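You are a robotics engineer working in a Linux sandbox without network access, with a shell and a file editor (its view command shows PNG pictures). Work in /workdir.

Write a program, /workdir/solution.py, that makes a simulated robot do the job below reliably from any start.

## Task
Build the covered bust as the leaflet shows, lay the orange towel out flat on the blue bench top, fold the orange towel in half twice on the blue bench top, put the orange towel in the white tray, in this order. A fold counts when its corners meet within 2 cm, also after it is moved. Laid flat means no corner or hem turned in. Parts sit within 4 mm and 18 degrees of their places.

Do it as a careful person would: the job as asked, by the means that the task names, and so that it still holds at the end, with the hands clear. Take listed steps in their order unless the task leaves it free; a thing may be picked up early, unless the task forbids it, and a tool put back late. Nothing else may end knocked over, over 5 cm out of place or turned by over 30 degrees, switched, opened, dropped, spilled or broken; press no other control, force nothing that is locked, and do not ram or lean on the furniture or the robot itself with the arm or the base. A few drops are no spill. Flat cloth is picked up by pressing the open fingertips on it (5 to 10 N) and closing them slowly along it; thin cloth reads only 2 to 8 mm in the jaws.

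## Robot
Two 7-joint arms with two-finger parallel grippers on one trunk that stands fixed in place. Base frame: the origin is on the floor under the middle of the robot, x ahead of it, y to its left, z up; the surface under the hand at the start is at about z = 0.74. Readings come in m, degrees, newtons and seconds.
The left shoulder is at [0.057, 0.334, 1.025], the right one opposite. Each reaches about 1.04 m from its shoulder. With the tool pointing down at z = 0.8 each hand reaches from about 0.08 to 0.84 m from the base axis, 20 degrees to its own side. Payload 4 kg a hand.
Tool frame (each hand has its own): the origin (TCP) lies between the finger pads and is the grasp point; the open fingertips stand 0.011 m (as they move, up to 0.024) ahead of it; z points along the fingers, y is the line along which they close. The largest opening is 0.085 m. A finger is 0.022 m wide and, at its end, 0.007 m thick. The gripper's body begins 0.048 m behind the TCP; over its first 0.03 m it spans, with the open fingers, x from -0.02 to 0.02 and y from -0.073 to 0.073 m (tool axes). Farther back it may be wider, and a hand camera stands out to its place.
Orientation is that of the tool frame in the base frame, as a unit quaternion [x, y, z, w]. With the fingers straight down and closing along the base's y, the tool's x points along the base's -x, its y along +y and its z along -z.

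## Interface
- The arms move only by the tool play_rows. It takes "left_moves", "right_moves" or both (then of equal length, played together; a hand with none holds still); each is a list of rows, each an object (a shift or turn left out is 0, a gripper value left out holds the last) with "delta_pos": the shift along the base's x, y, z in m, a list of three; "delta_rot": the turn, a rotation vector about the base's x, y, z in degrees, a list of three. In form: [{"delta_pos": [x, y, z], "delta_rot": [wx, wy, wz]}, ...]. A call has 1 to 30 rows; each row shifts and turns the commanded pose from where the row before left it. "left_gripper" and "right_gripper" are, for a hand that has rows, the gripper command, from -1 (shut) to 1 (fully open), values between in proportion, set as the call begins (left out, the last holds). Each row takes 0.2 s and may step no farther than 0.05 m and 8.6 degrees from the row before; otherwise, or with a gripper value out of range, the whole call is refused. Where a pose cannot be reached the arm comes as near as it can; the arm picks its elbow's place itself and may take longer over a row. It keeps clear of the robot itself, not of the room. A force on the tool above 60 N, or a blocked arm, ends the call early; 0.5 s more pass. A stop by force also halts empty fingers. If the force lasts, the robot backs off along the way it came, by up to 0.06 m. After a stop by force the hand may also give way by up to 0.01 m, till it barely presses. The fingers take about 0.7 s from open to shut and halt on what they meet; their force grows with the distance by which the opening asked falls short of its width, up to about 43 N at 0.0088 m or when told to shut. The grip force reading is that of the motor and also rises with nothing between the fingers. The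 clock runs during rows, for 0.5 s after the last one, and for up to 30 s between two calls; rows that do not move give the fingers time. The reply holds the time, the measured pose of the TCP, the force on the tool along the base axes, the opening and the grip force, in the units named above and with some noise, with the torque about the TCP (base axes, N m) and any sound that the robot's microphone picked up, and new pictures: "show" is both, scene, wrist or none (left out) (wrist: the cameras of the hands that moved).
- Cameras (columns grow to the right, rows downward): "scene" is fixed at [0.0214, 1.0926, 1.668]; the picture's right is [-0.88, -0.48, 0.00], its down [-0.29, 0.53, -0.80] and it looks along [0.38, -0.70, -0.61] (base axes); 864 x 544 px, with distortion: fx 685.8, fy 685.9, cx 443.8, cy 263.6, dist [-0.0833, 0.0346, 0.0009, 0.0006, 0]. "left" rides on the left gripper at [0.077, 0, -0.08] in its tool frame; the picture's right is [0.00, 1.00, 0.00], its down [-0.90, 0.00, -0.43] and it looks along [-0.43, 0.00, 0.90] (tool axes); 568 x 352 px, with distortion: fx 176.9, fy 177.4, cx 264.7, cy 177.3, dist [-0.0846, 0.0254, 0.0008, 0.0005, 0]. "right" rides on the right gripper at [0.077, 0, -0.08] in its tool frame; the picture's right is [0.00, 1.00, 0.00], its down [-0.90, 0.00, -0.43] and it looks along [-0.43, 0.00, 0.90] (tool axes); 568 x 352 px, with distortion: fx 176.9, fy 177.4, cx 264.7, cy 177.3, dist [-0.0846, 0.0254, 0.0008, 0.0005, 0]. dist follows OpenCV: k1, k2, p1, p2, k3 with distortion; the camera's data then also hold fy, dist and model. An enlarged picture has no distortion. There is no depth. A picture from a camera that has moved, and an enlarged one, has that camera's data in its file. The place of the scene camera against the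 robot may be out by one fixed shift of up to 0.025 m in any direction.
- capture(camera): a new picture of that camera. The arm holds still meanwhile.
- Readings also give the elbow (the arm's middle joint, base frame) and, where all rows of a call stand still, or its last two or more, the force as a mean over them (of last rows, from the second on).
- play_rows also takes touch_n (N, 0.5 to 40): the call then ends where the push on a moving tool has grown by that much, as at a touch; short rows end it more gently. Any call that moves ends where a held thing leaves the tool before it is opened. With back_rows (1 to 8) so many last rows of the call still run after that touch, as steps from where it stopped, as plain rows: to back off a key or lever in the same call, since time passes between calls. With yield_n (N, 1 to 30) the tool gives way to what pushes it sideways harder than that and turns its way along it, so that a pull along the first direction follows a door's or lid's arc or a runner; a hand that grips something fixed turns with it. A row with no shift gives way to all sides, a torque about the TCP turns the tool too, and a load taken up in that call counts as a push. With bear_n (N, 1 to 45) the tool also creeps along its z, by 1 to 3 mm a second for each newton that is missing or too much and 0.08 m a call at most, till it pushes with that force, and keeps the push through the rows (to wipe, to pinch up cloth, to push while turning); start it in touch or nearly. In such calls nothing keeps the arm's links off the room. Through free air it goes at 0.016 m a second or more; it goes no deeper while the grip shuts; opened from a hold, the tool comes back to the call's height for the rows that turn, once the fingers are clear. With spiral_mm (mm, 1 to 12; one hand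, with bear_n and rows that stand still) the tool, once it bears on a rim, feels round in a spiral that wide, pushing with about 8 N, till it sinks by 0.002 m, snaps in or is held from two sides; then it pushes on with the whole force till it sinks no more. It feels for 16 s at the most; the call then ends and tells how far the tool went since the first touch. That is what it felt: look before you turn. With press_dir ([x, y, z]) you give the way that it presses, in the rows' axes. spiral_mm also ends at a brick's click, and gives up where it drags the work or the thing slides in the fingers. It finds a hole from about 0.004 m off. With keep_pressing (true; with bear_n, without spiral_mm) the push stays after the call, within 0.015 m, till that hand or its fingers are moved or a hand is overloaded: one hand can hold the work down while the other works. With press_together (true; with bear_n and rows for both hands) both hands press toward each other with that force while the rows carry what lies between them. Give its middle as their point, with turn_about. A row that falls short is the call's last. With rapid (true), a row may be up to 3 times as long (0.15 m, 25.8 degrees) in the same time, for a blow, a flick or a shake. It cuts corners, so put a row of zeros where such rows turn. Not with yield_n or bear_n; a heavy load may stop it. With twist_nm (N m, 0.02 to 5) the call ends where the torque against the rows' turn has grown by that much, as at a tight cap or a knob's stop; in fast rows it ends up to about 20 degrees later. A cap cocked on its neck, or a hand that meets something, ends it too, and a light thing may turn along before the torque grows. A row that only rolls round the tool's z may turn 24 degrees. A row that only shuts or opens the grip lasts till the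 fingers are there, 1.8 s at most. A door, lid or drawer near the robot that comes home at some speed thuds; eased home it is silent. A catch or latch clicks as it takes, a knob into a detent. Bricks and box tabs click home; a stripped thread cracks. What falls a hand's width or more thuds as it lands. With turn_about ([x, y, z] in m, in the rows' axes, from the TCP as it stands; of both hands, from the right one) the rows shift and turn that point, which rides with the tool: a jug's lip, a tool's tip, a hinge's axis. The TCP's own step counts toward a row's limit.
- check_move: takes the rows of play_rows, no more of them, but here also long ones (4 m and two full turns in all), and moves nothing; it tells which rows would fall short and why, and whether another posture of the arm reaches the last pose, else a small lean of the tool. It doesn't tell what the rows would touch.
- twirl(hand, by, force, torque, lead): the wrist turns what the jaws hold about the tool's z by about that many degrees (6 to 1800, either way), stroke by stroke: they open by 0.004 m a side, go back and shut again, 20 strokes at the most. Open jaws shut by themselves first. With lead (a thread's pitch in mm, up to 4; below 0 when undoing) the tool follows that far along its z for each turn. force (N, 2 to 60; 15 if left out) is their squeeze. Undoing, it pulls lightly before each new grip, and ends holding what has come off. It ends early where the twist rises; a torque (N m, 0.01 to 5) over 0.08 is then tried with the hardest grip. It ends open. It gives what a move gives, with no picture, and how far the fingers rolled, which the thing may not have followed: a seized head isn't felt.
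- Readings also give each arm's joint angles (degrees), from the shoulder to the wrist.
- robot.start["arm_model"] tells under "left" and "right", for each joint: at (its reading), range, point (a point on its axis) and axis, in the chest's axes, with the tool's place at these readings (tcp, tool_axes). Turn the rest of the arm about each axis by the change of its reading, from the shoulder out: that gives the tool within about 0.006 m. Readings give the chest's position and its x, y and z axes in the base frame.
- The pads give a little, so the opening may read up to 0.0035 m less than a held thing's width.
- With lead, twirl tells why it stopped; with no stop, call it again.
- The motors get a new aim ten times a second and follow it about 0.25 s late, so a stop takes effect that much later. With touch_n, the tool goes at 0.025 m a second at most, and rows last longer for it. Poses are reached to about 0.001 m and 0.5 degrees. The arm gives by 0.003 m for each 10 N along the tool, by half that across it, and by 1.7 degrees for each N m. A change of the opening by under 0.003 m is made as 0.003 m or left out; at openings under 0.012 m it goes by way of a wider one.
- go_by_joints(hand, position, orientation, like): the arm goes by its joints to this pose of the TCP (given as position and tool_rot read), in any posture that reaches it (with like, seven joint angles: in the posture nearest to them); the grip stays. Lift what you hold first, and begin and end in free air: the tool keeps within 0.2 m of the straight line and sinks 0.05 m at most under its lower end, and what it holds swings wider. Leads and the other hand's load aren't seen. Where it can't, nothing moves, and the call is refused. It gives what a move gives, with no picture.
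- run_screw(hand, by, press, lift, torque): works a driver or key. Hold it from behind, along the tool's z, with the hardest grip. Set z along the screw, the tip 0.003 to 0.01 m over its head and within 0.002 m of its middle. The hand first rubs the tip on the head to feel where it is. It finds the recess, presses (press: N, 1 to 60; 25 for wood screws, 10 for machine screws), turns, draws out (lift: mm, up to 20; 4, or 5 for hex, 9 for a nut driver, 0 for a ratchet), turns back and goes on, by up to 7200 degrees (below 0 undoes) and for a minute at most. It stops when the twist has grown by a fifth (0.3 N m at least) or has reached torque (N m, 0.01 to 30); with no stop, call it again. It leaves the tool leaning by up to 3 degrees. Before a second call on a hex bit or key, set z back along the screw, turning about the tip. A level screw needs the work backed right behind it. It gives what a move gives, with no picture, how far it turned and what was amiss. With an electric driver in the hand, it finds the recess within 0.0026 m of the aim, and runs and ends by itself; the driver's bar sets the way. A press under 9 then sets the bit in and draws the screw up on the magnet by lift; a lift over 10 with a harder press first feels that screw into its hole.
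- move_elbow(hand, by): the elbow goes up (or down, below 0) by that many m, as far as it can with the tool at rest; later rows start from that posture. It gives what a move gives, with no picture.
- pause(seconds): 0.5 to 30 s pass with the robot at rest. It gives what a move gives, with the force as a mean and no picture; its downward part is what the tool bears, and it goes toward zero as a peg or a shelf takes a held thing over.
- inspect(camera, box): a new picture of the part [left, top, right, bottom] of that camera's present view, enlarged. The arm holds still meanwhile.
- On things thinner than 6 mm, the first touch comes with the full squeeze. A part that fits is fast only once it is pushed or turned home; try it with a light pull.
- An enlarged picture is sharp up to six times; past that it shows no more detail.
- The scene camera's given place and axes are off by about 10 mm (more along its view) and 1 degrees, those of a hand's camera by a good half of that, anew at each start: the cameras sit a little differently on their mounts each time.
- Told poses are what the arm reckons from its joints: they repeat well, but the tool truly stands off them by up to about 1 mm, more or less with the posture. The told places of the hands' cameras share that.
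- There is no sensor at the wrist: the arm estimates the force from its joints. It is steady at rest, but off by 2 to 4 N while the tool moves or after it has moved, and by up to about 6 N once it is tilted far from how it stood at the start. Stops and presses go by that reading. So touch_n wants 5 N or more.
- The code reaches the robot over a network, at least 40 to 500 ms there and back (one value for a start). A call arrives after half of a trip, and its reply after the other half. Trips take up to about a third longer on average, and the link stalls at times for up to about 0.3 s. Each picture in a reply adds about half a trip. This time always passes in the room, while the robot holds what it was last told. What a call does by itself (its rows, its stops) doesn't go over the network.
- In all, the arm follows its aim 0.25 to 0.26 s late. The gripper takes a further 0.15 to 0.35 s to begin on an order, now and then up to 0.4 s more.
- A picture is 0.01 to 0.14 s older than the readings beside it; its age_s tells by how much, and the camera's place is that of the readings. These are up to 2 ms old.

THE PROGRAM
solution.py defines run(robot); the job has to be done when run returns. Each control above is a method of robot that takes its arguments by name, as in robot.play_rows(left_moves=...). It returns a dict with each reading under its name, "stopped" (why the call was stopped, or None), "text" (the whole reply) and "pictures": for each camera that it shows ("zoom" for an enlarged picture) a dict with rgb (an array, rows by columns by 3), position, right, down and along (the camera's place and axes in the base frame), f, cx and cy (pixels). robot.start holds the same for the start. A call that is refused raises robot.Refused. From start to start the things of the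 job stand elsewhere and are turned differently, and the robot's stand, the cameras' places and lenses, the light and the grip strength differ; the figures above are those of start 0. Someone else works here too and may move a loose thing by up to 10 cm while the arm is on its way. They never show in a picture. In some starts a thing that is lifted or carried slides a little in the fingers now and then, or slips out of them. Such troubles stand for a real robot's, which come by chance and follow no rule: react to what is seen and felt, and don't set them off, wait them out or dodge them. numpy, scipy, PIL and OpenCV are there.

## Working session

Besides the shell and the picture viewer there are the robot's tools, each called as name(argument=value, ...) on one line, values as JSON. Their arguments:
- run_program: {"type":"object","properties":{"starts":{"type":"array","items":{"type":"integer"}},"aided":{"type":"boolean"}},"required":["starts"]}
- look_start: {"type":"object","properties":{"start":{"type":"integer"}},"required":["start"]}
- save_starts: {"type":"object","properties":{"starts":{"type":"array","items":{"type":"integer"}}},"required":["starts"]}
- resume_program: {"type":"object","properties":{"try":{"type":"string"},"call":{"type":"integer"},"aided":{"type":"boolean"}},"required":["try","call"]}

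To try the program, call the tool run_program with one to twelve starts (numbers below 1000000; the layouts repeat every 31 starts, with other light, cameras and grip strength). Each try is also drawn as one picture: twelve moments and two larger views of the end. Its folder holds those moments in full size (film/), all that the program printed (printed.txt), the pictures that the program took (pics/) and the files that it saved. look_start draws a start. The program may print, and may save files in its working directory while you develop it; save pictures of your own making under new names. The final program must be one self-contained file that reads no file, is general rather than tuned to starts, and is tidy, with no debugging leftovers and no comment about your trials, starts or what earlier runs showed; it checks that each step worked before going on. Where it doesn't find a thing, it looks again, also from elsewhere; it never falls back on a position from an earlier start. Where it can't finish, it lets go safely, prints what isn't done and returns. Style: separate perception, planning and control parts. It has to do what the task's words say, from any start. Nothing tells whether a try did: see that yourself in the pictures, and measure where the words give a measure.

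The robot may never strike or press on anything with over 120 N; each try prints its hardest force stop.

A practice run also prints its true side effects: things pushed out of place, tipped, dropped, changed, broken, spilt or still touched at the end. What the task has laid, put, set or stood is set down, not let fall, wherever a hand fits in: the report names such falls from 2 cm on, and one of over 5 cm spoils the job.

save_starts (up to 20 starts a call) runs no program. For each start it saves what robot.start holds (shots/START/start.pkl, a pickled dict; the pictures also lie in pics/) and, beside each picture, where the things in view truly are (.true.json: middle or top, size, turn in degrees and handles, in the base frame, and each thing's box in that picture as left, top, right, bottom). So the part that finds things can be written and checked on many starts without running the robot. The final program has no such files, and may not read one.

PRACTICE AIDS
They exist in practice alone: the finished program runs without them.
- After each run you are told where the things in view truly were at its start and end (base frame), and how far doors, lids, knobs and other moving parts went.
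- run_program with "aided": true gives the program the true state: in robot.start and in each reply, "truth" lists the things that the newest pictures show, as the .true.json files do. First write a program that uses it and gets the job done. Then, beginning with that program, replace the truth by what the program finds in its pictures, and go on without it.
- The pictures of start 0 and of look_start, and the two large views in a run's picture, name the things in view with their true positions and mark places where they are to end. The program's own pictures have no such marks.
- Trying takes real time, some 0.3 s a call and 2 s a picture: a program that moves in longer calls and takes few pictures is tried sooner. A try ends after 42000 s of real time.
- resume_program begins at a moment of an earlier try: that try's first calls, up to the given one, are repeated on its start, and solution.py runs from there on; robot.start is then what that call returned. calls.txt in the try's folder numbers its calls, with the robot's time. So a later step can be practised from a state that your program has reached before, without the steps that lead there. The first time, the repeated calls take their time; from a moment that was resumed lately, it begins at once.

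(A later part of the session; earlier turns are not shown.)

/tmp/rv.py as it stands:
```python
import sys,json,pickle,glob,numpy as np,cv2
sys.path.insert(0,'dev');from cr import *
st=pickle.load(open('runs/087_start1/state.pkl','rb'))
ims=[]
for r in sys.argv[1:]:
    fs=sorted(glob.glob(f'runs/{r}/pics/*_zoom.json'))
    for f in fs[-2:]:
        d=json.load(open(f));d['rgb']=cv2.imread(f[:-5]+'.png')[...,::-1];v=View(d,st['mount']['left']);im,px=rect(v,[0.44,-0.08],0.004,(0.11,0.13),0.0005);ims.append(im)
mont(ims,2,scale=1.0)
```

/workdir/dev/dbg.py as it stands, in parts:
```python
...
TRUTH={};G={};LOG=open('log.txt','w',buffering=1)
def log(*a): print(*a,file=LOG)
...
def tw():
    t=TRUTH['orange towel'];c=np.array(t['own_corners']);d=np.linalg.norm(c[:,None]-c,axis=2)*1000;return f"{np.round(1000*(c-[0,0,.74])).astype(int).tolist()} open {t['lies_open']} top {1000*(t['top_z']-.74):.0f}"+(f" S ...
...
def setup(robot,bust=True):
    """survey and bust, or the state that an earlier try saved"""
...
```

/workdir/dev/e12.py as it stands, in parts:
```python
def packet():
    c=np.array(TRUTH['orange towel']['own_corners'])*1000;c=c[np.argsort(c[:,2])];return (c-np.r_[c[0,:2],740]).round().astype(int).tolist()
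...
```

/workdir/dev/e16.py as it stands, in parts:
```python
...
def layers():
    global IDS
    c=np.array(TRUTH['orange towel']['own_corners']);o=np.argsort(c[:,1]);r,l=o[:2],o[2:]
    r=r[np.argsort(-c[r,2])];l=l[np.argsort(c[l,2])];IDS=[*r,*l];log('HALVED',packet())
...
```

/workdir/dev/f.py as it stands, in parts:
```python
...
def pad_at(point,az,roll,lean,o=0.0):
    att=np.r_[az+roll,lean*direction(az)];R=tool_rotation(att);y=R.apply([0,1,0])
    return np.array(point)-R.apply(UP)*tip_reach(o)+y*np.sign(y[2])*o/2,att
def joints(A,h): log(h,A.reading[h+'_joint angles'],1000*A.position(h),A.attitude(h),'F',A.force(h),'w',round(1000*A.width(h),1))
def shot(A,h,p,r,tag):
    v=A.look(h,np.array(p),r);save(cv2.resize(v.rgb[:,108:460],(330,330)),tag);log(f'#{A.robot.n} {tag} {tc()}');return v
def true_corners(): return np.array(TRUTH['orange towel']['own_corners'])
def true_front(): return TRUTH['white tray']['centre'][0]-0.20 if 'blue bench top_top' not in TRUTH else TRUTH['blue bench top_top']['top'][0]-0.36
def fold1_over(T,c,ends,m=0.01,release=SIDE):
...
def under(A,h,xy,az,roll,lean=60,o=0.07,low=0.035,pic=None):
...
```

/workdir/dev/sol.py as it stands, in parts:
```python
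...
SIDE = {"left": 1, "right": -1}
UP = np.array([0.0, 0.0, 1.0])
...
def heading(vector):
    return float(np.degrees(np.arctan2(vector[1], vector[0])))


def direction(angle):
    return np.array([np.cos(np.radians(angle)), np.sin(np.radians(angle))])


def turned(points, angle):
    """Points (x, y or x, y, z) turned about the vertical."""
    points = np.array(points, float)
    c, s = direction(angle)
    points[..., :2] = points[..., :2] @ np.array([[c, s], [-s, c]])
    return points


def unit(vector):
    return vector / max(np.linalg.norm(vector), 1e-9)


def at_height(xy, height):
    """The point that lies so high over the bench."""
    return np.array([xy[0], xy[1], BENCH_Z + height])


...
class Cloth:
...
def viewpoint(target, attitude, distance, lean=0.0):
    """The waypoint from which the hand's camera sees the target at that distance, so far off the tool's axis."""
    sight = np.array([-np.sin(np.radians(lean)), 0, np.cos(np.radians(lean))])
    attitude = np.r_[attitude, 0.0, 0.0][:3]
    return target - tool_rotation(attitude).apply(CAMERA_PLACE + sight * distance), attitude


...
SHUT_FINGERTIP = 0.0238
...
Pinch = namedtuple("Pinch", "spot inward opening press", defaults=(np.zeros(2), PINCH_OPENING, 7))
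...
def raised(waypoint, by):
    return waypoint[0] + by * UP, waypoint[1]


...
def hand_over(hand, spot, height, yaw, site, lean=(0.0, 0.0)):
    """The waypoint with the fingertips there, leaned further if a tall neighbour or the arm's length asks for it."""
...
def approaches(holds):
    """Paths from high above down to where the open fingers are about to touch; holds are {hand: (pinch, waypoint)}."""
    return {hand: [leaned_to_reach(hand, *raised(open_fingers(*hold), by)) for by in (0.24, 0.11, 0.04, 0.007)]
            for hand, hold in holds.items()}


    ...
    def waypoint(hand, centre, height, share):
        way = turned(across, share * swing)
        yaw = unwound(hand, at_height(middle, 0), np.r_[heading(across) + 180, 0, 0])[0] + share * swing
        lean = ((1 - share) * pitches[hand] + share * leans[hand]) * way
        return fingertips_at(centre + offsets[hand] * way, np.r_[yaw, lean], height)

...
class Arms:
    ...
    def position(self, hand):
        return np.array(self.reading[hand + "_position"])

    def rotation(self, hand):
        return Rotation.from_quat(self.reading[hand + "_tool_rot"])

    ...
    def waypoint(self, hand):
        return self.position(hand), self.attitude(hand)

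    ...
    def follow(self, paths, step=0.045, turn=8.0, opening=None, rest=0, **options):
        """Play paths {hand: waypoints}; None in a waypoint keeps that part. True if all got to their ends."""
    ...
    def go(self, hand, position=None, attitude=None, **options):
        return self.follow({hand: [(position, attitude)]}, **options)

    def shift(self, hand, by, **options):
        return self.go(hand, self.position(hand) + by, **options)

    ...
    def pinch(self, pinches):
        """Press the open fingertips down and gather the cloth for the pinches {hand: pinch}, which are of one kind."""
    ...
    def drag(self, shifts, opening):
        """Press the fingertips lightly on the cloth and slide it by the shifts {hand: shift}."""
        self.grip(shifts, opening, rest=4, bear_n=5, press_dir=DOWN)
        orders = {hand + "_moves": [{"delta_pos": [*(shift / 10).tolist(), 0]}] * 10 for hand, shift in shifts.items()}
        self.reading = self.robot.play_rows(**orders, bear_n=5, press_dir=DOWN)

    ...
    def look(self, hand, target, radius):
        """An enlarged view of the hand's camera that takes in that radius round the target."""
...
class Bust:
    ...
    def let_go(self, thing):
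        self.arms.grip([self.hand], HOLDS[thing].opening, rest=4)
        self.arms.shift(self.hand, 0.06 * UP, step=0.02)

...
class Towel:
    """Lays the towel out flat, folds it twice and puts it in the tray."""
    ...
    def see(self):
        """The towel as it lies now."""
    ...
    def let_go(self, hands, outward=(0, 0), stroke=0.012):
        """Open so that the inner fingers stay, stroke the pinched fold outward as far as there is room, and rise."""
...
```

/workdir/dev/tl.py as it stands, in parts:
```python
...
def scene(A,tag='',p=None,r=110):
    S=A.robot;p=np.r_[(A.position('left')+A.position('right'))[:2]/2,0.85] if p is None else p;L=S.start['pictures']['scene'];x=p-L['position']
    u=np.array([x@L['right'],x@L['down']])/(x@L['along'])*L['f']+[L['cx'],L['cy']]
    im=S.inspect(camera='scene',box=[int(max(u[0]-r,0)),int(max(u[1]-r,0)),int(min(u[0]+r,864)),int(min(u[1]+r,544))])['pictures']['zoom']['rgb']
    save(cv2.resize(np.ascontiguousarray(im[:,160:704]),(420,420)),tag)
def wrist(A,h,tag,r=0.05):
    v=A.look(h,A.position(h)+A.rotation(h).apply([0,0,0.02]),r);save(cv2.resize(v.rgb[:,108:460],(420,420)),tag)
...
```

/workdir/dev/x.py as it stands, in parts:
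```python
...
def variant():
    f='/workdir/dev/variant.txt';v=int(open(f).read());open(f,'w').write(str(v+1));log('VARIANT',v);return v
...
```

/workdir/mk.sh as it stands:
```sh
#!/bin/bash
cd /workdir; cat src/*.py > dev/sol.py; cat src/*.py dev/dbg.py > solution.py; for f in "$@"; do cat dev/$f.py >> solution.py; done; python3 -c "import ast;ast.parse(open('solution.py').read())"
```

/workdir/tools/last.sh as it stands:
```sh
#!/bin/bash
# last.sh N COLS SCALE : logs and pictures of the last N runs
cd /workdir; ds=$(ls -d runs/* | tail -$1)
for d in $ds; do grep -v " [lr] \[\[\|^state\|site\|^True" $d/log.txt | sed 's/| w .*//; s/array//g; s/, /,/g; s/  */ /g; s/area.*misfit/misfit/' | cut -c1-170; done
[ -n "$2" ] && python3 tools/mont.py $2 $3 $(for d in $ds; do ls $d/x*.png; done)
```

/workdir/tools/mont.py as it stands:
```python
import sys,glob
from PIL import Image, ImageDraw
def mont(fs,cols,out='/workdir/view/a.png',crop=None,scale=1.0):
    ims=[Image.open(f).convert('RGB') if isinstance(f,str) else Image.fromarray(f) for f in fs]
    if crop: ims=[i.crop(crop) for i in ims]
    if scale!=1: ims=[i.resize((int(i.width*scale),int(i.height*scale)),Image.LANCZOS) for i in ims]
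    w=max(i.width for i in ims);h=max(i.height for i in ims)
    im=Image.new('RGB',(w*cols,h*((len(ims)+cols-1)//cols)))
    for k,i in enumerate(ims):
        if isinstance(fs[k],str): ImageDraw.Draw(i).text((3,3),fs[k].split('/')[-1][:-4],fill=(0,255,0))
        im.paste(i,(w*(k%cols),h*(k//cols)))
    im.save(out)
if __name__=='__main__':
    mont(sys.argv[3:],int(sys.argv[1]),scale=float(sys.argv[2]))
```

View /workdir/view/a.png

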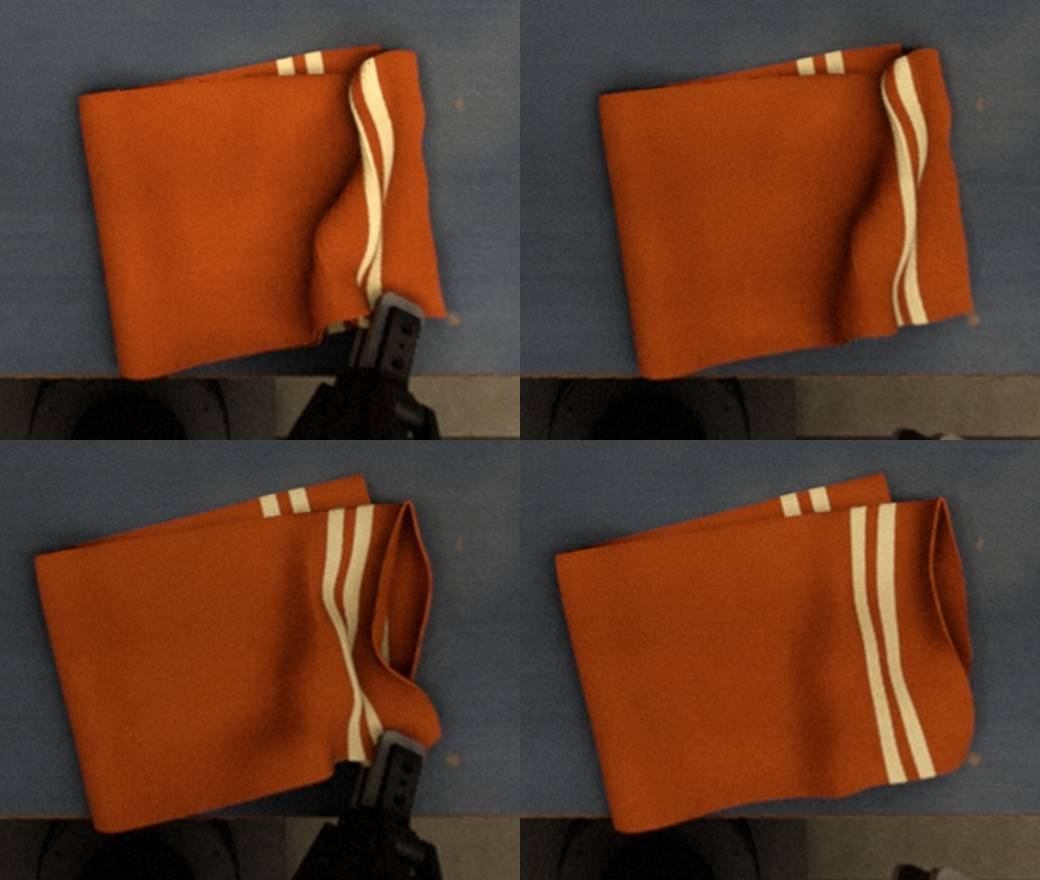

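```bash
cd /workdir
cat > dev/e21.py <<'E'
def flip(T,F,AZ=45,L=65,L1=72,extra=0.0,inset=0.018,top=0.115):
    A=T.arms;K=true_corners();kr=K[np.argsort(K[:,1])[:2]].mean(0);kl=K[np.argsort(K[:,1])[2:]].mean(0)
    along=unit((kl-kr)[:2]);mid=(kl+kr)[:2]/2;mirror=lambda p:p-2*((p-mid)@along)*along;ahead=turned(along,-90)
    xy=np.array([F-0.011,kl[1]-inset]);az1=2*heading(ahead)-AZ
    under(A,'right',xy,AZ,90,L)
    spot=(A.position('left')+A.rotation('left').apply(UP)*SHUT_FINGERTIP)[:2];y0=A.yaw['left'];dy=178;q1=mirror(spot)
    def W(u):
        z=np.interp(u,[0,0.08,0.25,0.45,0.75,0.92,1],np.array([0,0.04,0.095,0.115,0.058,0.02,0.008])*[1,*[top/0.115]*4,1,1]);s=np.interp(u,[0,0.08,0.25,0.5,0.92,1],[0,0.12,0.32,0.55,0.95,1])
        return {'right':pad_at(at_height(xy+(mirror(xy)-extra*along-xy)*u,0.003+z),AZ+(az1-AZ)*u,90-180*s,L+(L1-L)*u),'left':hand_over('left',spot+(q1-spot)*u-0.005*np.sin(np.pi*u)*ahead,0.006+z,y0+dy*s,T.site)}
    for us in((0.08,0.16,0.25,0.35,0.45),(0.6,0.75),(0.84,0.92,1)):
        log(A.follow({h:[W(u)[h] for u in us] for h in SIDE},step=0.015,turn=6));scene(A,f'flip{us[-1]}',r=70,p=at_height([F+0.06,0.04-0.1*us[-1]],0.04))
    joints(A,'left');joints(A,'right');T.let_go(['left'],ahead,0.012)
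    A.follow({'left':[raised(A.waypoint('left'),0.08),viewpoint(at_height([F+0.09,-0.05],0),np.r_[200,10,-15],0.36,10)]});shot(A,'left',at_height([F+0.08,-0.05],0),0.13,'held');log('PACKET',packet(),tw())
    tip=at_height(mirror(xy)-extra*along,0.011)
    A.follow({'right':[pad_at(tip,az1,-90,L1,0.016)]},step=0.005,opening=0.016,rest=2);joints(A,'right')
    A.follow({'right':[pad_at(tip-np.r_[0.04*direction(az1),z],az1,-90,L1,0.016) for z in(0,-0.06)]},step=0.008)
    shot(A,'left',at_height([F+0.08,-0.05],0),0.13,'free');log('PACKET',packet(),tw())
def run(robot):
    S,A,P=setup(robot);v=variant();T=Towel(P);T.near=np.array([T.site.front+0.18,T.site.middle]);c=T.see();F=true_front()
    th=-fold1_over(T,c,(0.098,0.14),m=0.04,release=['right'])
    scene(A,'halved',r=90,p=at_height([F+0.06,0.04],0));layers()
    flip(T,F,**[dict(),dict(AZ=30,L=72,L1=75,top=0.09)][v%2])
E
echo 0 > dev/variant.txt; ./mk.sh x f e16 e21
```

```text
(no output)
```

resume_program(try="087_start1", call=202, aided=true)

```text
start 1: the program ran to its end; ended at 416 s after 42 calls; force stops 0; side effects: none; picture: runs/093_start1/film.png
truly, at the start (base frame, m): walnut plinth middle [0.424, 0.153, 0.761], turned -116.0 degrees; grey bust neck middle [0.521, 0.388, 0.772], turned -122.0 degrees; grey bust head middle [0.532, 0.096, 0.773], turned 123.0 degrees; clear dust cover middle [0.708, 0.323, 0.825], turned -138.0 degrees; orange towel middle [0.571, -0.214, 0.759], its own corners [[0.532, -0.182, 0.741], [0.63, -0.111, 0.754], [0.62, -0.21, 0.769], [0.516, -0.348, 0.741]], 30% lying open; blue bench top top [0.72, -0.15, 0.74], turned -90.0 degrees; white tray top [0.56, -0.52, 0.744], turned -90.0 degrees; bust stand middle [0.665, 0.14, 0.757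], turned -90.0 degrees; white tray middle [0.56, -0.52, 0.755], turned -90.0 degrees; leaflet middle [0.876, -0.218, 0.873], turned -78.0 degrees
truly, at the end (base frame, m): walnut plinth middle [0.666, 0.118, 0.781], turned -91.0 degrees; grey bust neck middle [0.666, 0.122, 0.814], turned -90.0 degrees; grey bust head middle [0.665, 0.148, 0.863], turned -90.0 degrees; clear dust cover middle [0.665, 0.138, 0.839], turned -137.0 degrees; orange towel middle [0.433, -0.079, 0.745], its own corners [[0.353, -0.147, 0.745], [0.355, -0.14, 0.745], [0.348, -0.155, 0.742], [0.351, -0.153, 0.741]], 27% lying open; blue bench top top [0.72, -0.15, 0.74], turned -90.0 degrees; white tray top [0.56, -0.523, 0.744], turned -90.0 degrees; bust stand middle [0.665, 0.14, 0.757], turned -90.0 degrees
```

resume_program(try="087_start1", call=202, aided=true)

```text
start 1: the program ran to its end; ended at 407 s after 42 calls; force stops 0; side effects: none; picture: runs/094_start1/film.png
truly, at the start (base frame, m): walnut plinth middle [0.424, 0.153, 0.761], turned -116.0 degrees; grey bust neck middle [0.521, 0.388, 0.772], turned -122.0 degrees; grey bust head middle [0.532, 0.096, 0.773], turned 123.0 degrees; clear dust cover middle [0.708, 0.323, 0.825], turned -138.0 degrees; orange towel middle [0.571, -0.214, 0.759], its own corners [[0.532, -0.182, 0.741], [0.63, -0.111, 0.754], [0.62, -0.21, 0.769], [0.516, -0.348, 0.741]], 30% lying open; blue bench top top [0.72, -0.15, 0.74], turned -90.0 degrees; white tray top [0.56, -0.52, 0.744], turned -90.0 degrees; bust stand middle [0.665, 0.14, 0.757], turned -90.0 degrees; white tray middle [0.56, -0.52, 0.755], turned -90.0 degrees; leaflet middle [0.876, -0.218, 0.873], turned -78.0 degrees
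truly, at the end (base frame, m): walnut plinth middle [0.666, 0.118, 0.781], turned -91.0 degrees; grey bust neck middle [0.666, 0.122, 0.814], turned -90.0 degrees; grey bust head middle [0.665, 0.148, 0.863], turned -90.0 degrees; clear dust cover middle [0.665, 0.138, 0.839], turned -137.0 degrees; orange towel middle [0.439, -0.071, 0.744], its own corners [[0.384, -0.165, 0.747], [0.382, -0.158, 0.746], [0.387, -0.17, 0.743], [0.388, -0.167, 0.741]], 27% lying open; blue bench top top [0.72, -0.15, 0.74], turned -90.0 degrees; white tray top [0.56, -0.523, 0.744], turned -90.0 degrees; bust stand middle [0.665, 0.14, 0.757], turned -90.0 degrees
```

```bash
cd /workdir && tools/last.sh 2 | grep -v "^#.* \(flip\|shut\|hold\|end\|held\|free\|halved\|VIEW\|pinched\)"; python3 /tmp/rv.py 093_start1 094_start1
```

```text
VARIANT 0
HALVED [[25,26,-25,-27],[-187,-185,188,184],[2,1,-5,-4]]
right [73.2,58.9,-12.7,127.0,142.5,75.8,95.8] [299.5 193.6 807.4] [134.7 46.2 46.1] F [-0.6 0.4 0.9] w 70.0
right [69.0,68.4,-7.3,121.9,152.4,77.2,91.8] [345.9 193.1 743.9] [135.4 46. 46.1] F [-0.8 -0.5 1.7] w 70.0
right [69.6,67.8,-8.7,125.6,150.8,80.7,91.0] [332.3 176.9 752.9] [135. 46.3 46.1] F [2.2 1.2 2.6] w 2.4
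left [47.3,59.4,3.2,59.1,-2.4,61.6,-123.7] [ 505.2 -127.4 778.8] [259.1 0.5 0.5] F [-8.9 0. 1. ] w 2.4
right [60.5,76.0,-26.0,118.4,83.7,96.0,-105.4] [ 373.5 -128.1 759.8] [-118.1 63.7 -33.6] F [11.4 4.1 3.5] w 2.4
 SHORT left hand out of reach,approached as far as the arm can: row 10 (row 10: the arm would meet the other arm; short by 0.023 m and 7.0 degrees)
PACKET [[-3,-2,2,2],[-6,-4,1,10],[3,1,11,12]] [[383,-162,11],[383,-153,12],[378,-169,3],[379,-167,1]] open 0.26 top 24 SPREAD 19
right [61.7,73.9,-23.0,118.3,82.1,92.4,-103.6] [ 377.8 -132.3 764.2] [-119.1 62.7 -35.2] F [3. 2.3 2.7] w 16.3
PACKET [[-4,-1,1,3],[-6,-4,2,9],[2,1,5,5]] [[353,-147,5],[355,-140,5],[348,-155,2],[351,-153,1]] open 0.27 top 24 SPREAD 17
VARIANT 1
HALVED [[24,24,-24,-24],[-188,-186,189,185],[2,1,-5,-4]]
right [89.2,63.6,-4.9,116.8,117.9,76.5,92.1] [296.1 191.2 807. ] [120.1 62.8 36.1] F [-0.1 -0.1 0.7] w 70.4
right [84.8,72.5,-1.1,112.1,125.7,75.4,86.8] [342.4 191.8 742.2] [120. 62.2 35.9] F [ 0.7 0.9 -0.7] w 70.4
right [86.4,71.6,-1.9,114.4,124.0,76.8,85.9] [327.9 183. 750.2] [119.9 62.5 35.9] F [1.3 0.9 2.1] w 2.4
left [58.7,61.2,30.2,60.8,-28.9,64.7,-108.9] [ 502.4 -127.3 778.3] [259.2 0.2 0.1] F [-5.2 0.1 -0.1] w 2.4
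right [68.0,80.7,-19.8,128.6,91.1,96.1,-117.9] [ 368.9 -135.4 759. ] [-105.2 72.8 -19.1] F [8.1 3.9 4.1] w 2.4
PACKET [[0,2,0,-3],[-5,-3,-1,8],[2,1,12,12]] [[385,-165,12],[382,-156,12],[385,-169,2],[387,-167,1]] open 0.26 top 18 SPREAD 17
right [66.8,79.7,-20.5,128.8,91.1,96.3,-116.4] [ 371.9 -135.8 763.6] [-105.2 72.3 -19.8] F [2.5 1.6 2.4] w 16.3
PACKET [[2,3,-1,-3],[-5,-2,0,7],[3,1,7,6]] [[384,-165,7],[382,-158,6],[387,-170,3],[388,-167,1]] open 0.27 top 16 SPREAD 13
```

View /workdir/view/a.png

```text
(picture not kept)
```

```bash
cd /workdir
python3 - <<'E'
s=open('dev/e21.py').read()
s=s[:s.index('def run')].replace("AZ=45,L=65,L1=72,extra=0.0,inset=0.018,top=0.115","AZ=30,L=72,L1=75,extra=0.004,inset=0.018,top=0.09").replace("0.02,0.008])","0.02,0.01])").replace("-extra*along,0.011)","-extra*along,0.013)").replace("0.016","0.012").replace("q1=mirror(spot)","q1=mirror(spot)+0.003*along")
s=s.replace(";scene(A,f'flip{us[-1]}',r=70,p=at_height([F+0.06,0.04-0.1*us[-1]],0.04))","").replace("shot(A,'left',at_height([F+0.08,-0.05],0),0.13,'held');log('PACKET',packet(),tw())","")
s+="    return along\n"
open('dev/g.py','w').write(s)
E
cat > dev/e22.py <<'E'
def push(T,F,along,where,inset):
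    A=T.arms;K=true_corners().mean(0)[:2];ahead=turned(along,-90);grab=K+inset*along
    if where==0: spot,yaw=K+0.155*along+0.08*ahead,heading(ahead)+90
    else: spot,yaw=K+0.09*along+0.09*ahead,heading(ahead)+180
    w=hand_over('left',spot,0.006+SHUT_FINGERTIP*0-0.009,yaw,T.site)
    A.follow({'left':[raised(w,0.1),raised(w,0.03)]},opening=0.075);A.follow({'left':[raised(w,0.007)]},step=0.01)
    A.drag({'left':np.array([F-0.022-grab[0],0])},0.075);joints(A,'left');A.shift('left',0.05*UP,step=0.015)
    A.follow({'left':[raised(A.waypoint('left'),0.05),viewpoint(at_height([F+0.05,-0.05],0),np.r_[200,10,-15],0.38,10)]});shot(A,'left',at_height([F+0.05,-0.07],0),0.14,'pushed');log('PACKET',packet(),tw())
def stow3(T,F,along,inset,aerial):
    A=T.arms;h='right';K=true_corners().mean(0)[:2];xy=np.array([F-0.009,K[1]+inset]);az0=-10;tray=np.array(TRUTH['white tray']['centre'][:2])
    under(A,h,xy,az0,-90,72);shot(A,'left',at_height([F+0.05,-0.07],0),0.14,'taken');log('PACKET',packet(),tw())
    A.go('left',*viewpoint(at_height([F+0.12,-0.2],0),np.r_[170,10,-25],0.45,10))
    end=tray+[0.0935-inset-0.01,-0.056];th0=heading(along)-90
    P=lambda p,z,th,lean:pad_at(at_height(p,z),az0+th-th0,-90,lean)
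    if aerial:
        way=direction(-55);path=[P(xy,0.05,th0,55),P(xy+[0.03,0.02],0.13,th0+10,25),P(xy+[0.06,0.02],0.21,th0+30,10),P(end-0.27*way,0.21,90,10),P(end-0.2*way,0.15,90,15),P(end-0.12*way,0.08,90,25),P(end-0.05*way,0.05,90,35),P(end,0.022,90,42)];cuts=(3,5,6,8)
    else:
        path=[P(xy+[0.0,-0.01],0.035,th0+3,55)]+[P(xy+(end-xy)*u,z,th0+(90-th0)*k,l) for u,z,k,l in((0.08,0.05,0.15,35),(0.2,0.055,0.4,22),(0.35,0.055,0.62,22),(0.5,0.06,0.77,25),(0.7,0.06,0.9,30),(0.88,0.05,0.97,36),(1,0.022,1,42))];cuts=(3,5,6,8)
    for a,b in zip((0,)+cuts,cuts):
        log(A.follow({h:path[a:b]},step=0.015,turn=6));joints(A,h);shot(A,'left',A.position(h)+[-0.03,0.08,-0.06],0.17,f'drag{b}')
    log('PACKET',packet(),tw());az=az0+90-th0;tip=at_height(end,0.022)
    A.follow({h:[pad_at(tip,az,-90,42,0.018)]},step=0.005,opening=0.018,rest=2)
    A.follow({h:[pad_at(tip-np.r_[d*direction(az),-z],az,-90,42,0.018) for d,z in((0.025,0.015),(0.04,0.08))]},step=0.008)
    T.near=tray;T.folds=2;T.see();shot(A,'right',at_height(tray,0),0.16,'tray');log('PACKET',packet(),tw(),TRUTH['white tray']['centre'])
def run(robot):
    S,A,P=setup(robot);v=variant();T=Towel(P);T.near=np.array([T.site.front+0.18,T.site.middle]);c=T.see();F=true_front()
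    th=-fold1_over(T,c,(0.098,0.14),m=0.04,release=['right'])
    scene(A,'halved',r=90,p=at_height([F+0.06,0.04],0));layers()
    along=flip(T,F);push(T,F,along,v%2,0.045);stow3(T,F,along,0.045,v%2)
E
echo 0 > dev/variant.txt; ./mk.sh x f e16 g e22
```

```text
(no output)
```

resume_program(try="087_start1", call=202, aided=true)

```text
start 1: the program ran to its end; ended at 488 s after 106 calls; force stops 0; side effects: none; picture: runs/095_start1/film.png
truly, at the start (base frame, m): walnut plinth middle [0.424, 0.153, 0.761], turned -116.0 degrees; grey bust neck middle [0.521, 0.388, 0.772], turned -122.0 degrees; grey bust head middle [0.532, 0.096, 0.773], turned 123.0 degrees; clear dust cover middle [0.708, 0.323, 0.825], turned -138.0 degrees; orange towel middle [0.571, -0.214, 0.759], its own corners [[0.532, -0.182, 0.741], [0.63, -0.111, 0.754], [0.62, -0.21, 0.769], [0.516, -0.348, 0.741]], 30% lying open; blue bench top top [0.72, -0.15, 0.74], turned -90.0 degrees; white tray top [0.56, -0.52, 0.744], turned -90.0 degrees; bust stand middle [0.665, 0.14, 0.757], turned -90.0 degrees; white tray middle [0.56, -0.52, 0.755], turned -90.0 degrees; leaflet middle [0.876, -0.218, 0.873], turned -78.0 degrees
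truly, at the end (base frame, m): walnut plinth middle [0.666, 0.118, 0.781], turned -91.0 degrees; grey bust neck middle [0.666, 0.122, 0.814], turned -90.0 degrees; grey bust head middle [0.665, 0.148, 0.863], turned -90.0 degrees; clear dust cover middle [0.665, 0.138, 0.839], turned -137.0 degrees; orange towel middle [0.442, -0.095, 0.745], its own corners [[0.388, -0.181, 0.745], [0.384, -0.174, 0.746], [0.38, -0.19, 0.742], [0.381, -0.187, 0.741]], 26% lying open; blue bench top top [0.72, -0.15, 0.74], turned -90.0 degrees; white tray top [0.56, -0.523, 0.744], turned -90.0 degrees
```

resume_program(try="087_start1", call=202, aided=true)

```text
start 1: the program ran to its end; ended at 459 s after 68 calls; force stops 0; side effects: none; picture: runs/096_start1/film.png
truly, at the start (base frame, m): walnut plinth middle [0.424, 0.153, 0.761], turned -116.0 degrees; grey bust neck middle [0.521, 0.388, 0.772], turned -122.0 degrees; grey bust head middle [0.532, 0.096, 0.773], turned 123.0 degrees; clear dust cover middle [0.708, 0.323, 0.825], turned -138.0 degrees; orange towel middle [0.571, -0.214, 0.759], its own corners [[0.532, -0.182, 0.741], [0.63, -0.111, 0.754], [0.62, -0.21, 0.769], [0.516, -0.348, 0.741]], 30% lying open; blue bench top top [0.72, -0.15, 0.74], turned -90.0 degrees; white tray top [0.56, -0.52, 0.744], turned -90.0 degrees; bust stand middle [0.665, 0.14, 0.757], turned -90.0 degrees; white tray middle [0.56, -0.52, 0.755], turned -90.0 degrees; leaflet middle [0.876, -0.218, 0.873], turned -78.0 degrees
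truly, at the end (base frame, m): walnut plinth middle [0.666, 0.118, 0.781], turned -91.0 degrees; grey bust neck middle [0.666, 0.122, 0.814], turned -90.0 degrees; grey bust head middle [0.665, 0.148, 0.863], turned -90.0 degrees; clear dust cover middle [0.665, 0.138, 0.839], turned -137.0 degrees; orange towel middle [0.559, -0.526, 0.748], its own corners [[0.645, -0.598, 0.75], [0.641, -0.601, 0.749], [0.641, -0.597, 0.746], [0.637, -0.598, 0.745]], 27% lying open; blue bench top top [0.72, -0.15, 0.74], turned -90.0 degrees; white tray top [0.56, -0.523, 0.744], turned -90.0 degrees; white tray middle [0.56, -0.523, 0.755], turned -90.0 degrees
```

```bash
cd /workdir && tools/last.sh 2 5 0.9 | grep -v "^#"
```

```text
VARIANT 0
HALVED [[25,26,-26,-24],[-188,-186,184,188],[2,1,-4,-4]]
right [90.2,63.0,-3.6,117.2,117.9,75.1,91.7] [295.6 190.5 808.2] [120.3 62.4 36.2] F [ 1. 1.2 -0.7] w 70.0
right [85.6,72.4,0.1,112.4,125.7,74.6,85.7] [342.8 191.3 742.9] [120. 62.2 36.1] F [ 0.3 0.5 -0.3] w 70.0
right [87.3,71.6,-0.8,114.3,123.4,76.0,85.1] [328. 182.2 749.8] [119.5 62.8 35.6] F [2.7 1. 3.7] w 2.4
left [58.3,60.7,30.2,61.3,-29.2,64.5,-108.1] [ 504.3 -124.3 781.5] [259.1 0.1 -0.2] F [-3.6 2.8 1.5] w 2.4
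right [67.0,80.8,-20.0,129.5,91.9,96.6,-118.3] [ 372.1 -139.5 760.2] [-104.7 72.8 -18.9] F [6.5 2.9 1.6] w 2.4
right [66.6,80.0,-20.0,130.0,92.1,96.5,-117.8] [ 374.4 -139.6 765. ] [-104.8 72.7 -19. ] F [3.6 2.4 0.5] w 12.2
PACKET [[-4,-4,2,6],[-6,-4,9,1],[2,1,6,5]] [[385,-165,5],[382,-157,6],[375,-172,2],[376,-170,1]] open 0.26 top 29 SPREAD 17
left [43.7,44.8,-0.3,100.5,0.6,34.1,37.6] [404.5 -2.5 755.8] [98. 0.5 -0.3] F [0.3 1.1 4.2] w 76.2
PACKET [[-3,-2,1,5],[-7,-4,9,2],[2,1,6,5]] [[388,-181,5],[384,-174,6],[380,-190,2],[381,-187,1]] open 0.26 top 28 SPREAD 17
right [78.0,75.2,-29.3,138.0,79.7,96.0,-124.0] [ 297.4 -137.7 807.8] [-99.8 71.4 -12.2] F [3. 1.8 0.2] w 70.4
right [71.8,82.9,-20.7,132.7,92.9,94.4,-123.2] [ 343.6 -137.4 742.6] [-100.3 70.3 -12.9] F [3.7 1.7 0.1] w 70.4
right [74.6,82.8,-22.5,132.8,89.5,95.1,-124.2] [ 326.9 -134.2 749.2] [-100. 71.2 -12.4] F [ 3.2 2.5 -1. ] w 0.0
PACKET [[-3,-2,1,5],[-7,-4,9,2],[2,1,6,5]] [[388,-181,5],[384,-174,6],[380,-190,2],[381,-187,1]] open 0.26 top 28 SPREAD 17
 SHORT right hand out of reach,approached as far as the arm can: row 3 (row 3: the arm would meet the other arm; short by 0.009 m and 4.0 degrees)
False
right [61.8,70.7,-33.2,144.9,96.1,93.0,-117.7] [ 330.3 -143. 781.2] [-97.8 57.8 -8.2] F [ 1.8 2.5 -1. ] w 0.0
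 SHORT right hand out of reach,approached as far as the arm can: row 1 (row 1: joint 4 at its end (1 is at the shoulder); short by 0.014 m and 5.0 degrees)
False
right [61.9,70.7,-33.2,144.9,96.0,93.0,-117.8] [ 330.3 -142.9 781.3] [-97.9 57.9 -8.2] F [ 1.8 2.8 -1.1] w 0.0
 SHORT right hand out of reach,approached as far as the arm can: row 1 (row 1: joint 4 at its end (1 is at the shoulder); short by 0.015 m and 3.0 degrees)
False
right [61.9,70.7,-33.2,144.9,96.0,93.0,-117.8] [ 330.2 -142.9 781.3] [-97.9 57.9 -8.2] F [ 1.8 2.8 -1.1] w 0.0
 SHORT right hand out of reach,approached as far as the arm can: row 1 (row 1: joint 4 at its end (1 is at the shoulder); short by 0.015 m and 3.0 degrees)
 SHORT right hand out of reach,approached as far as the arm can: row 1 (row 1: joint 4 at its end (1 is at the shoulder); short by 0.015 m and 3.0 degrees)
False
right [61.9,70.7,-33.2,144.9,96.0,93.0,-117.8] [ 330.3 -142.9 781.3] [-97.9 57.9 -8.2] F [ 1.9 2.9 -1.1] w 0.0
PACKET [[-3,-2,1,5],[-7,-4,9,2],[2,1,6,5]] [[388,-181,5],[384,-174,6],[380,-190,2],[381,-187,1]] open 0.26 top 28 SPREAD 17
 SHORT right hand out of reach,approached as far as the arm can: row 1 (row 1: the arm would meet the other arm; short by 0.005 m and 1.0 degrees)
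 SHORT right hand out of reach,approached as far as the arm can: row 1 (row 1: joint 4 at its end (1 is at the shoulder); short by 0.005 m and 1.0 degrees)
 SHORT right hand out of reach,approached as far as the arm can: row 1 (row 1: joint 4 at its end (1 is at the shoulder); short by 0.005 m and 1.0 degrees)
 SHORT right hand out of reach,approached as far as the arm can: row 1 (row 1: joint 4 at its end (1 is at the shoulder); short by 0.005 m and 1.0 degrees)
 SHORT right hand out of reach,approached as far as the arm can: row 1 (row 1: joint 4 at its end (1 is at the shoulder); short by 0.008 m and 1.0 degrees)
 SHORT right hand out of reach,approached as far as the arm can: row 1 (row 1: joint 4 at its end (1 is at the shoulder); short by 0.008 m and 1.0 degrees)
 SHORT right hand out of reach,approached as far as the arm can: row 1 (row 1: joint 4 at its end (1 is at the shoulder); short by 0.008 m and 1.0 degrees)
 SHORT right hand out of reach,approached as far as the arm can: row 1 (row 1: the arm would meet the other arm; short by 0.042 m and 0.0 degrees)
 SHORT right hand out of reach,approached as far as the arm can: row 1 (row 1: the arm would meet the other arm; short by 0.043 m and 0.0 degrees)
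PACKET [[-3,-2,1,5],[-7,-4,9,2],[2,1,6,5]] [[388,-181,5],[384,-174,6],[380,-190,2],[381,-187,1]] open 0.26 top 28 SPREAD 17 [0.56,-0.523,0.755]
VARIANT 1
HALVED [[22,22,-24,-22],[-188,-185,185,189],[2,1,-4,-4]]
right [88.2,63.5,-6.4,116.4,118.1,77.3,93.3] [295.8 193.5 807.1] [120.3 62.7 36.1] F [-0.2 0.4 0.8] w 70.4
right [83.8,72.6,-2.2,112.2,126.3,76.5,87.1] [344. 191.2 742.6] [119.9 62.5 36. ] F [ 0.9 0.9 -1.1] w 70.4
right [85.5,71.4,-3.1,114.3,124.0,77.5,87.0] [327.7 182.9 750.5] [120.2 62.4 35.7] F [2. 1.2 2.7] w 2.4
left [59.2,60.6,30.5,62.1,-29.2,63.8,-108.1] [ 499.7 -126.3 779.9] [258.7 0.5 -0. ] F [-7.1 0. 0.5] w 2.4
right [67.0,81.0,-21.2,128.5,90.2,97.1,-117.9] [ 366.3 -140. 759.4] [-105.8 72.4 -20.3] F [9.4 3.4 0.7] w 2.4
right [66.3,79.7,-21.3,128.5,90.1,96.7,-116.3] [ 370.4 -139.4 764.2] [-106.3 71.9 -21.2] F [ 2.3 3.2 -0.3] w 12.2
PACKET [[2,2,-4,-1],[-1,2,3,-4],[3,1,6,6]] [[383,-169,6],[380,-162,6],[386,-166,3],[386,-163,1]] open 0.26 top 18 SPREAD 8
left [56.8,50.1,16.1,87.9,-17.4,43.9,-40.7] [423.7 -64.9 757.8] [186.9 0.5 -0.2] F [2.1 1.7 5.6] w 75.5
PACKET [[2,4,-4,-2],[0,3,2,-4],[-2,-4,2,4]] [[344,-170,4],[341,-164,2],[348,-166,-2],[349,-163,-4]] open 0.26 top 15 SPREAD 12
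right [76.4,73.9,-30.6,135.0,79.9,97.7,-119.6] [ 297.8 -120.2 807.5] [-100.4 71.1 -12.7] F [2.3 1.7 0.3] w 70.0
right [71.8,81.9,-21.5,130.4,92.6,95.1,-119.8] [ 343.1 -120.2 743. ] [-99.8 70.7 -12.3] F [ 3.1 1.9 -0.4] w 70.0
right [73.7,81.5,-23.9,130.4,89.2,96.4,-120.3] [ 326.5 -116.8 751.3] [-99.8 71.2 -12.3] F [2.7 2. 3.3] w 4.1
PACKET [[2,2,-2,0],[0,5,0,-6],[-5,-9,5,5]] [[339,-169,5],[337,-163,5],[341,-163,-5],[341,-158,-9]] open 0.26 top 17 SPREAD 18
right [-18.9,39.1,-87.6,109.2,52.6,68.5,25.0] [ 402.9 -103.6 968.3] [-69.5 11.6 4. ] F [-12. -2.6 -11.1] w 4.1
right [-60.7,75.5,-107.4,99.1,66.0,93.5,118.6] [ 486.1 -418.4 917.4] [-17.5 3.5 12. ] F [-1.6 0.2 -0.9] w 4.1
right [-67.5,90.1,-105.8,88.8,71.3,89.6,139.1] [ 527.9 -490.8 841. ] [-17.2 7.6 23.7] F [-2.1 0.4 -0.6] w 4.1
right [-63.0,99.9,-109.5,50.6,68.0,95.5,173.7] [ 593.3 -593.6 779.8] [-16.6 12. 40.3] F [-2.5 -0.5 1.1] w 4.1
PACKET [[-4,-6,2,10],[-1,-2,-2,6],[6,6,22,30]] [[643,-592,30],[635,-600,22],[629,-599,6],[627,-600,6]] open 0.25 top 40 SPREAD 30
PACKET [[0,-4,0,4],[2,0,-2,0],[6,5,9,10]] [[645,-598,10],[641,-601,9],[641,-597,6],[637,-598,5]] open 0.27 top 19 SPREAD 9 [0.56,-0.523,0.755]
```

View /workdir/view/a.png

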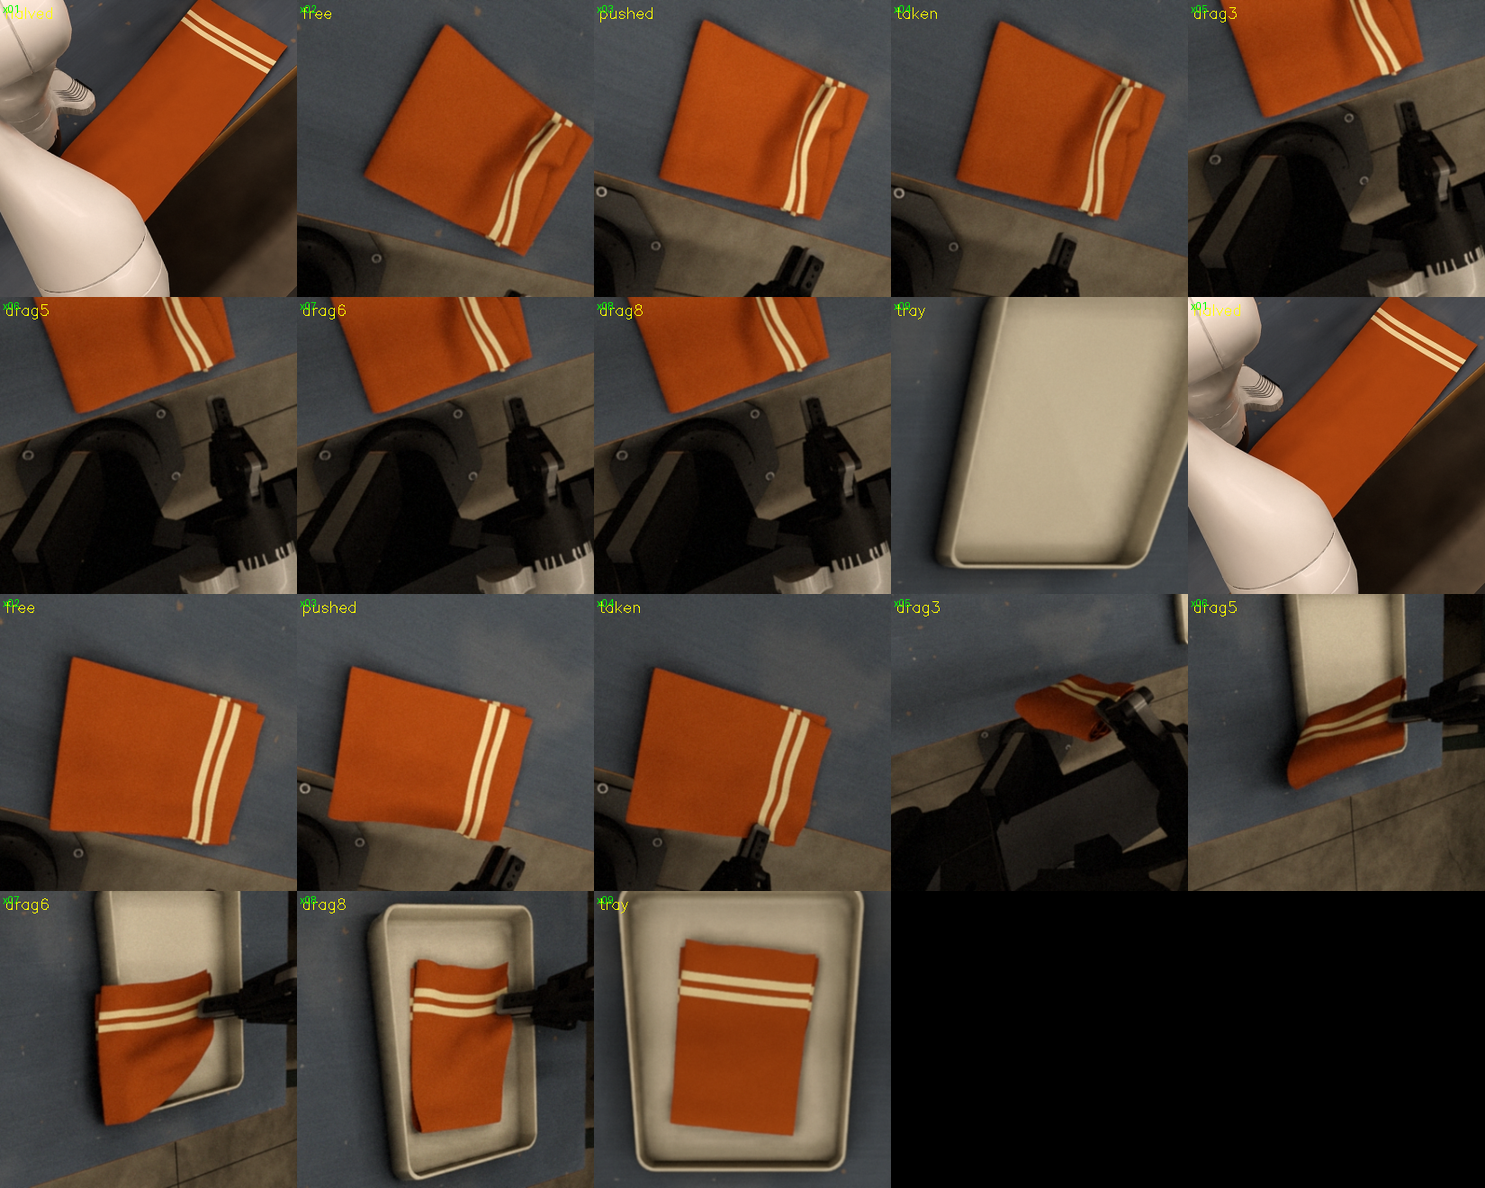

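```bash
cd /workdir
cat > dev/e23.py <<'E'
def flip2(T,F,hem=0,pitch=0,AZ=30,L=72,L1=75,extra=0.004,inset=0.018,top=0.09,ltop=0.09,pics=True):
    A=T.arms;K=true_corners();kr=K[np.argsort(K[:,1])[:2]].mean(0);kl=K[np.argsort(K[:,1])[2:]].mean(0)
    along=unit((kl-kr)[:2]);mid=(kl+kr)[:2]/2;mirror=lambda p:p-2*((p-mid)@along)*along;ahead=turned(along,-90)
    xy=np.array([F-0.011,kl[1]-inset]);az1=2*heading(ahead)-AZ
    under(A,'right',xy,AZ,90,L)
    if hem:
        spot=kl[:2]+0.126*ahead-hem*along;p=Pinch(spot,-along,hem+0.005);y0=heading(ahead)+180;w=hand_over('left',spot,0,y0,T.site)
        A.follow({'left':approaches({'left':(p,w)})['left'][:2]},opening=p.opening);A.follow({'left':approaches({'left':(p,w)})['left'][2:]},step=0.014);A.pinch({'left':p});dy=0;q1=mirror(spot)+0.004*along;joints(A,'left')
    else: spot=(A.position('left')+A.rotation('left').apply(UP)*SHUT_FINGERTIP)[:2];y0=A.yaw['left'];dy=178;q1=mirror(spot)-0.002*ahead
    def W(u):
        z=lambda top:np.interp(u,[0,0.08,0.25,0.45,0.75,0.92,1],np.array([0,0.04,0.095,0.115,0.058,0.02,0.01])*[1,*[top/0.115]*4,1,1]);s=np.interp(u,[0,0.08,0.25,0.5,0.92,1],[0,0.12,0.32,0.55,0.95,1])
        lean=-pitch*np.interp(u,[0,0.25,0.5,0.8,1],[0,0.6,1,1,0.3])*direction(y0+180+dy*s) if dy else pitch*u*-along
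        return {'right':pad_at(at_height(xy+(mirror(xy)-extra*along-xy)*u,0.003+z(top)),AZ+(az1-AZ)*u,90-180*s,L+(L1-L)*u),'left':hand_over('left',spot+(q1-spot)*u-0.005*np.sin(np.pi*u)*ahead,0.006+z(ltop),y0+dy*s,T.site,lean)}
    for us in((0.08,0.16,0.25),(0.35,0.45),(0.6,0.75),(0.84,0.92,1)):
        log(A.follow({h:[W(u)[h] for u in us] for h in SIDE},step=0.015,turn=6))
        if pics: wrist(A,'left',f'flip{us[-1]}',0.1)
    joints(A,'left');joints(A,'right');T.let_go(['left'],-along if hem else ahead,0.024 if hem else 0.012)
    A.follow({'left':[raised(A.waypoint('left'),0.08),viewpoint(at_height([F+0.09,-0.05],0),np.r_[180,10,-15],0.36,10)]})
    tip=at_height(mirror(xy)-extra*along,0.013)
    A.follow({'right':[pad_at(tip,az1,-90,L1,0.012)]},step=0.005,opening=0.012,rest=2)
    A.follow({'right':[pad_at(tip-np.r_[0.04*direction(az1),z],az1,-90,L1,0.012) for z in(0,-0.06)]},step=0.008)
    shot(A,'left',at_height([F+0.08,-0.07],0),0.13,'free');log('PACKET',packet(),tw());return along
def run(robot):
    S,A,P=setup(robot);v=variant();T=Towel(P);T.near=np.array([T.site.front+0.18,T.site.middle]);c=T.see();F=true_front()
    o=[dict(pitch=30),dict(hem=0.026),dict(pitch=0)][v%3]
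    th=-fold1_over(T,c,(0.098,0.14),m=0.04,release=SIDE if o.get('hem') else ['right'])
    if o.get('hem'): T.see()
    else: A.look('right',at_height([F,0.04],0),0.3)
    layers();flip2(T,F,**o)
E
echo 0 > dev/variant.txt; ./mk.sh x f e16 e23
```

```text
(no output)
```

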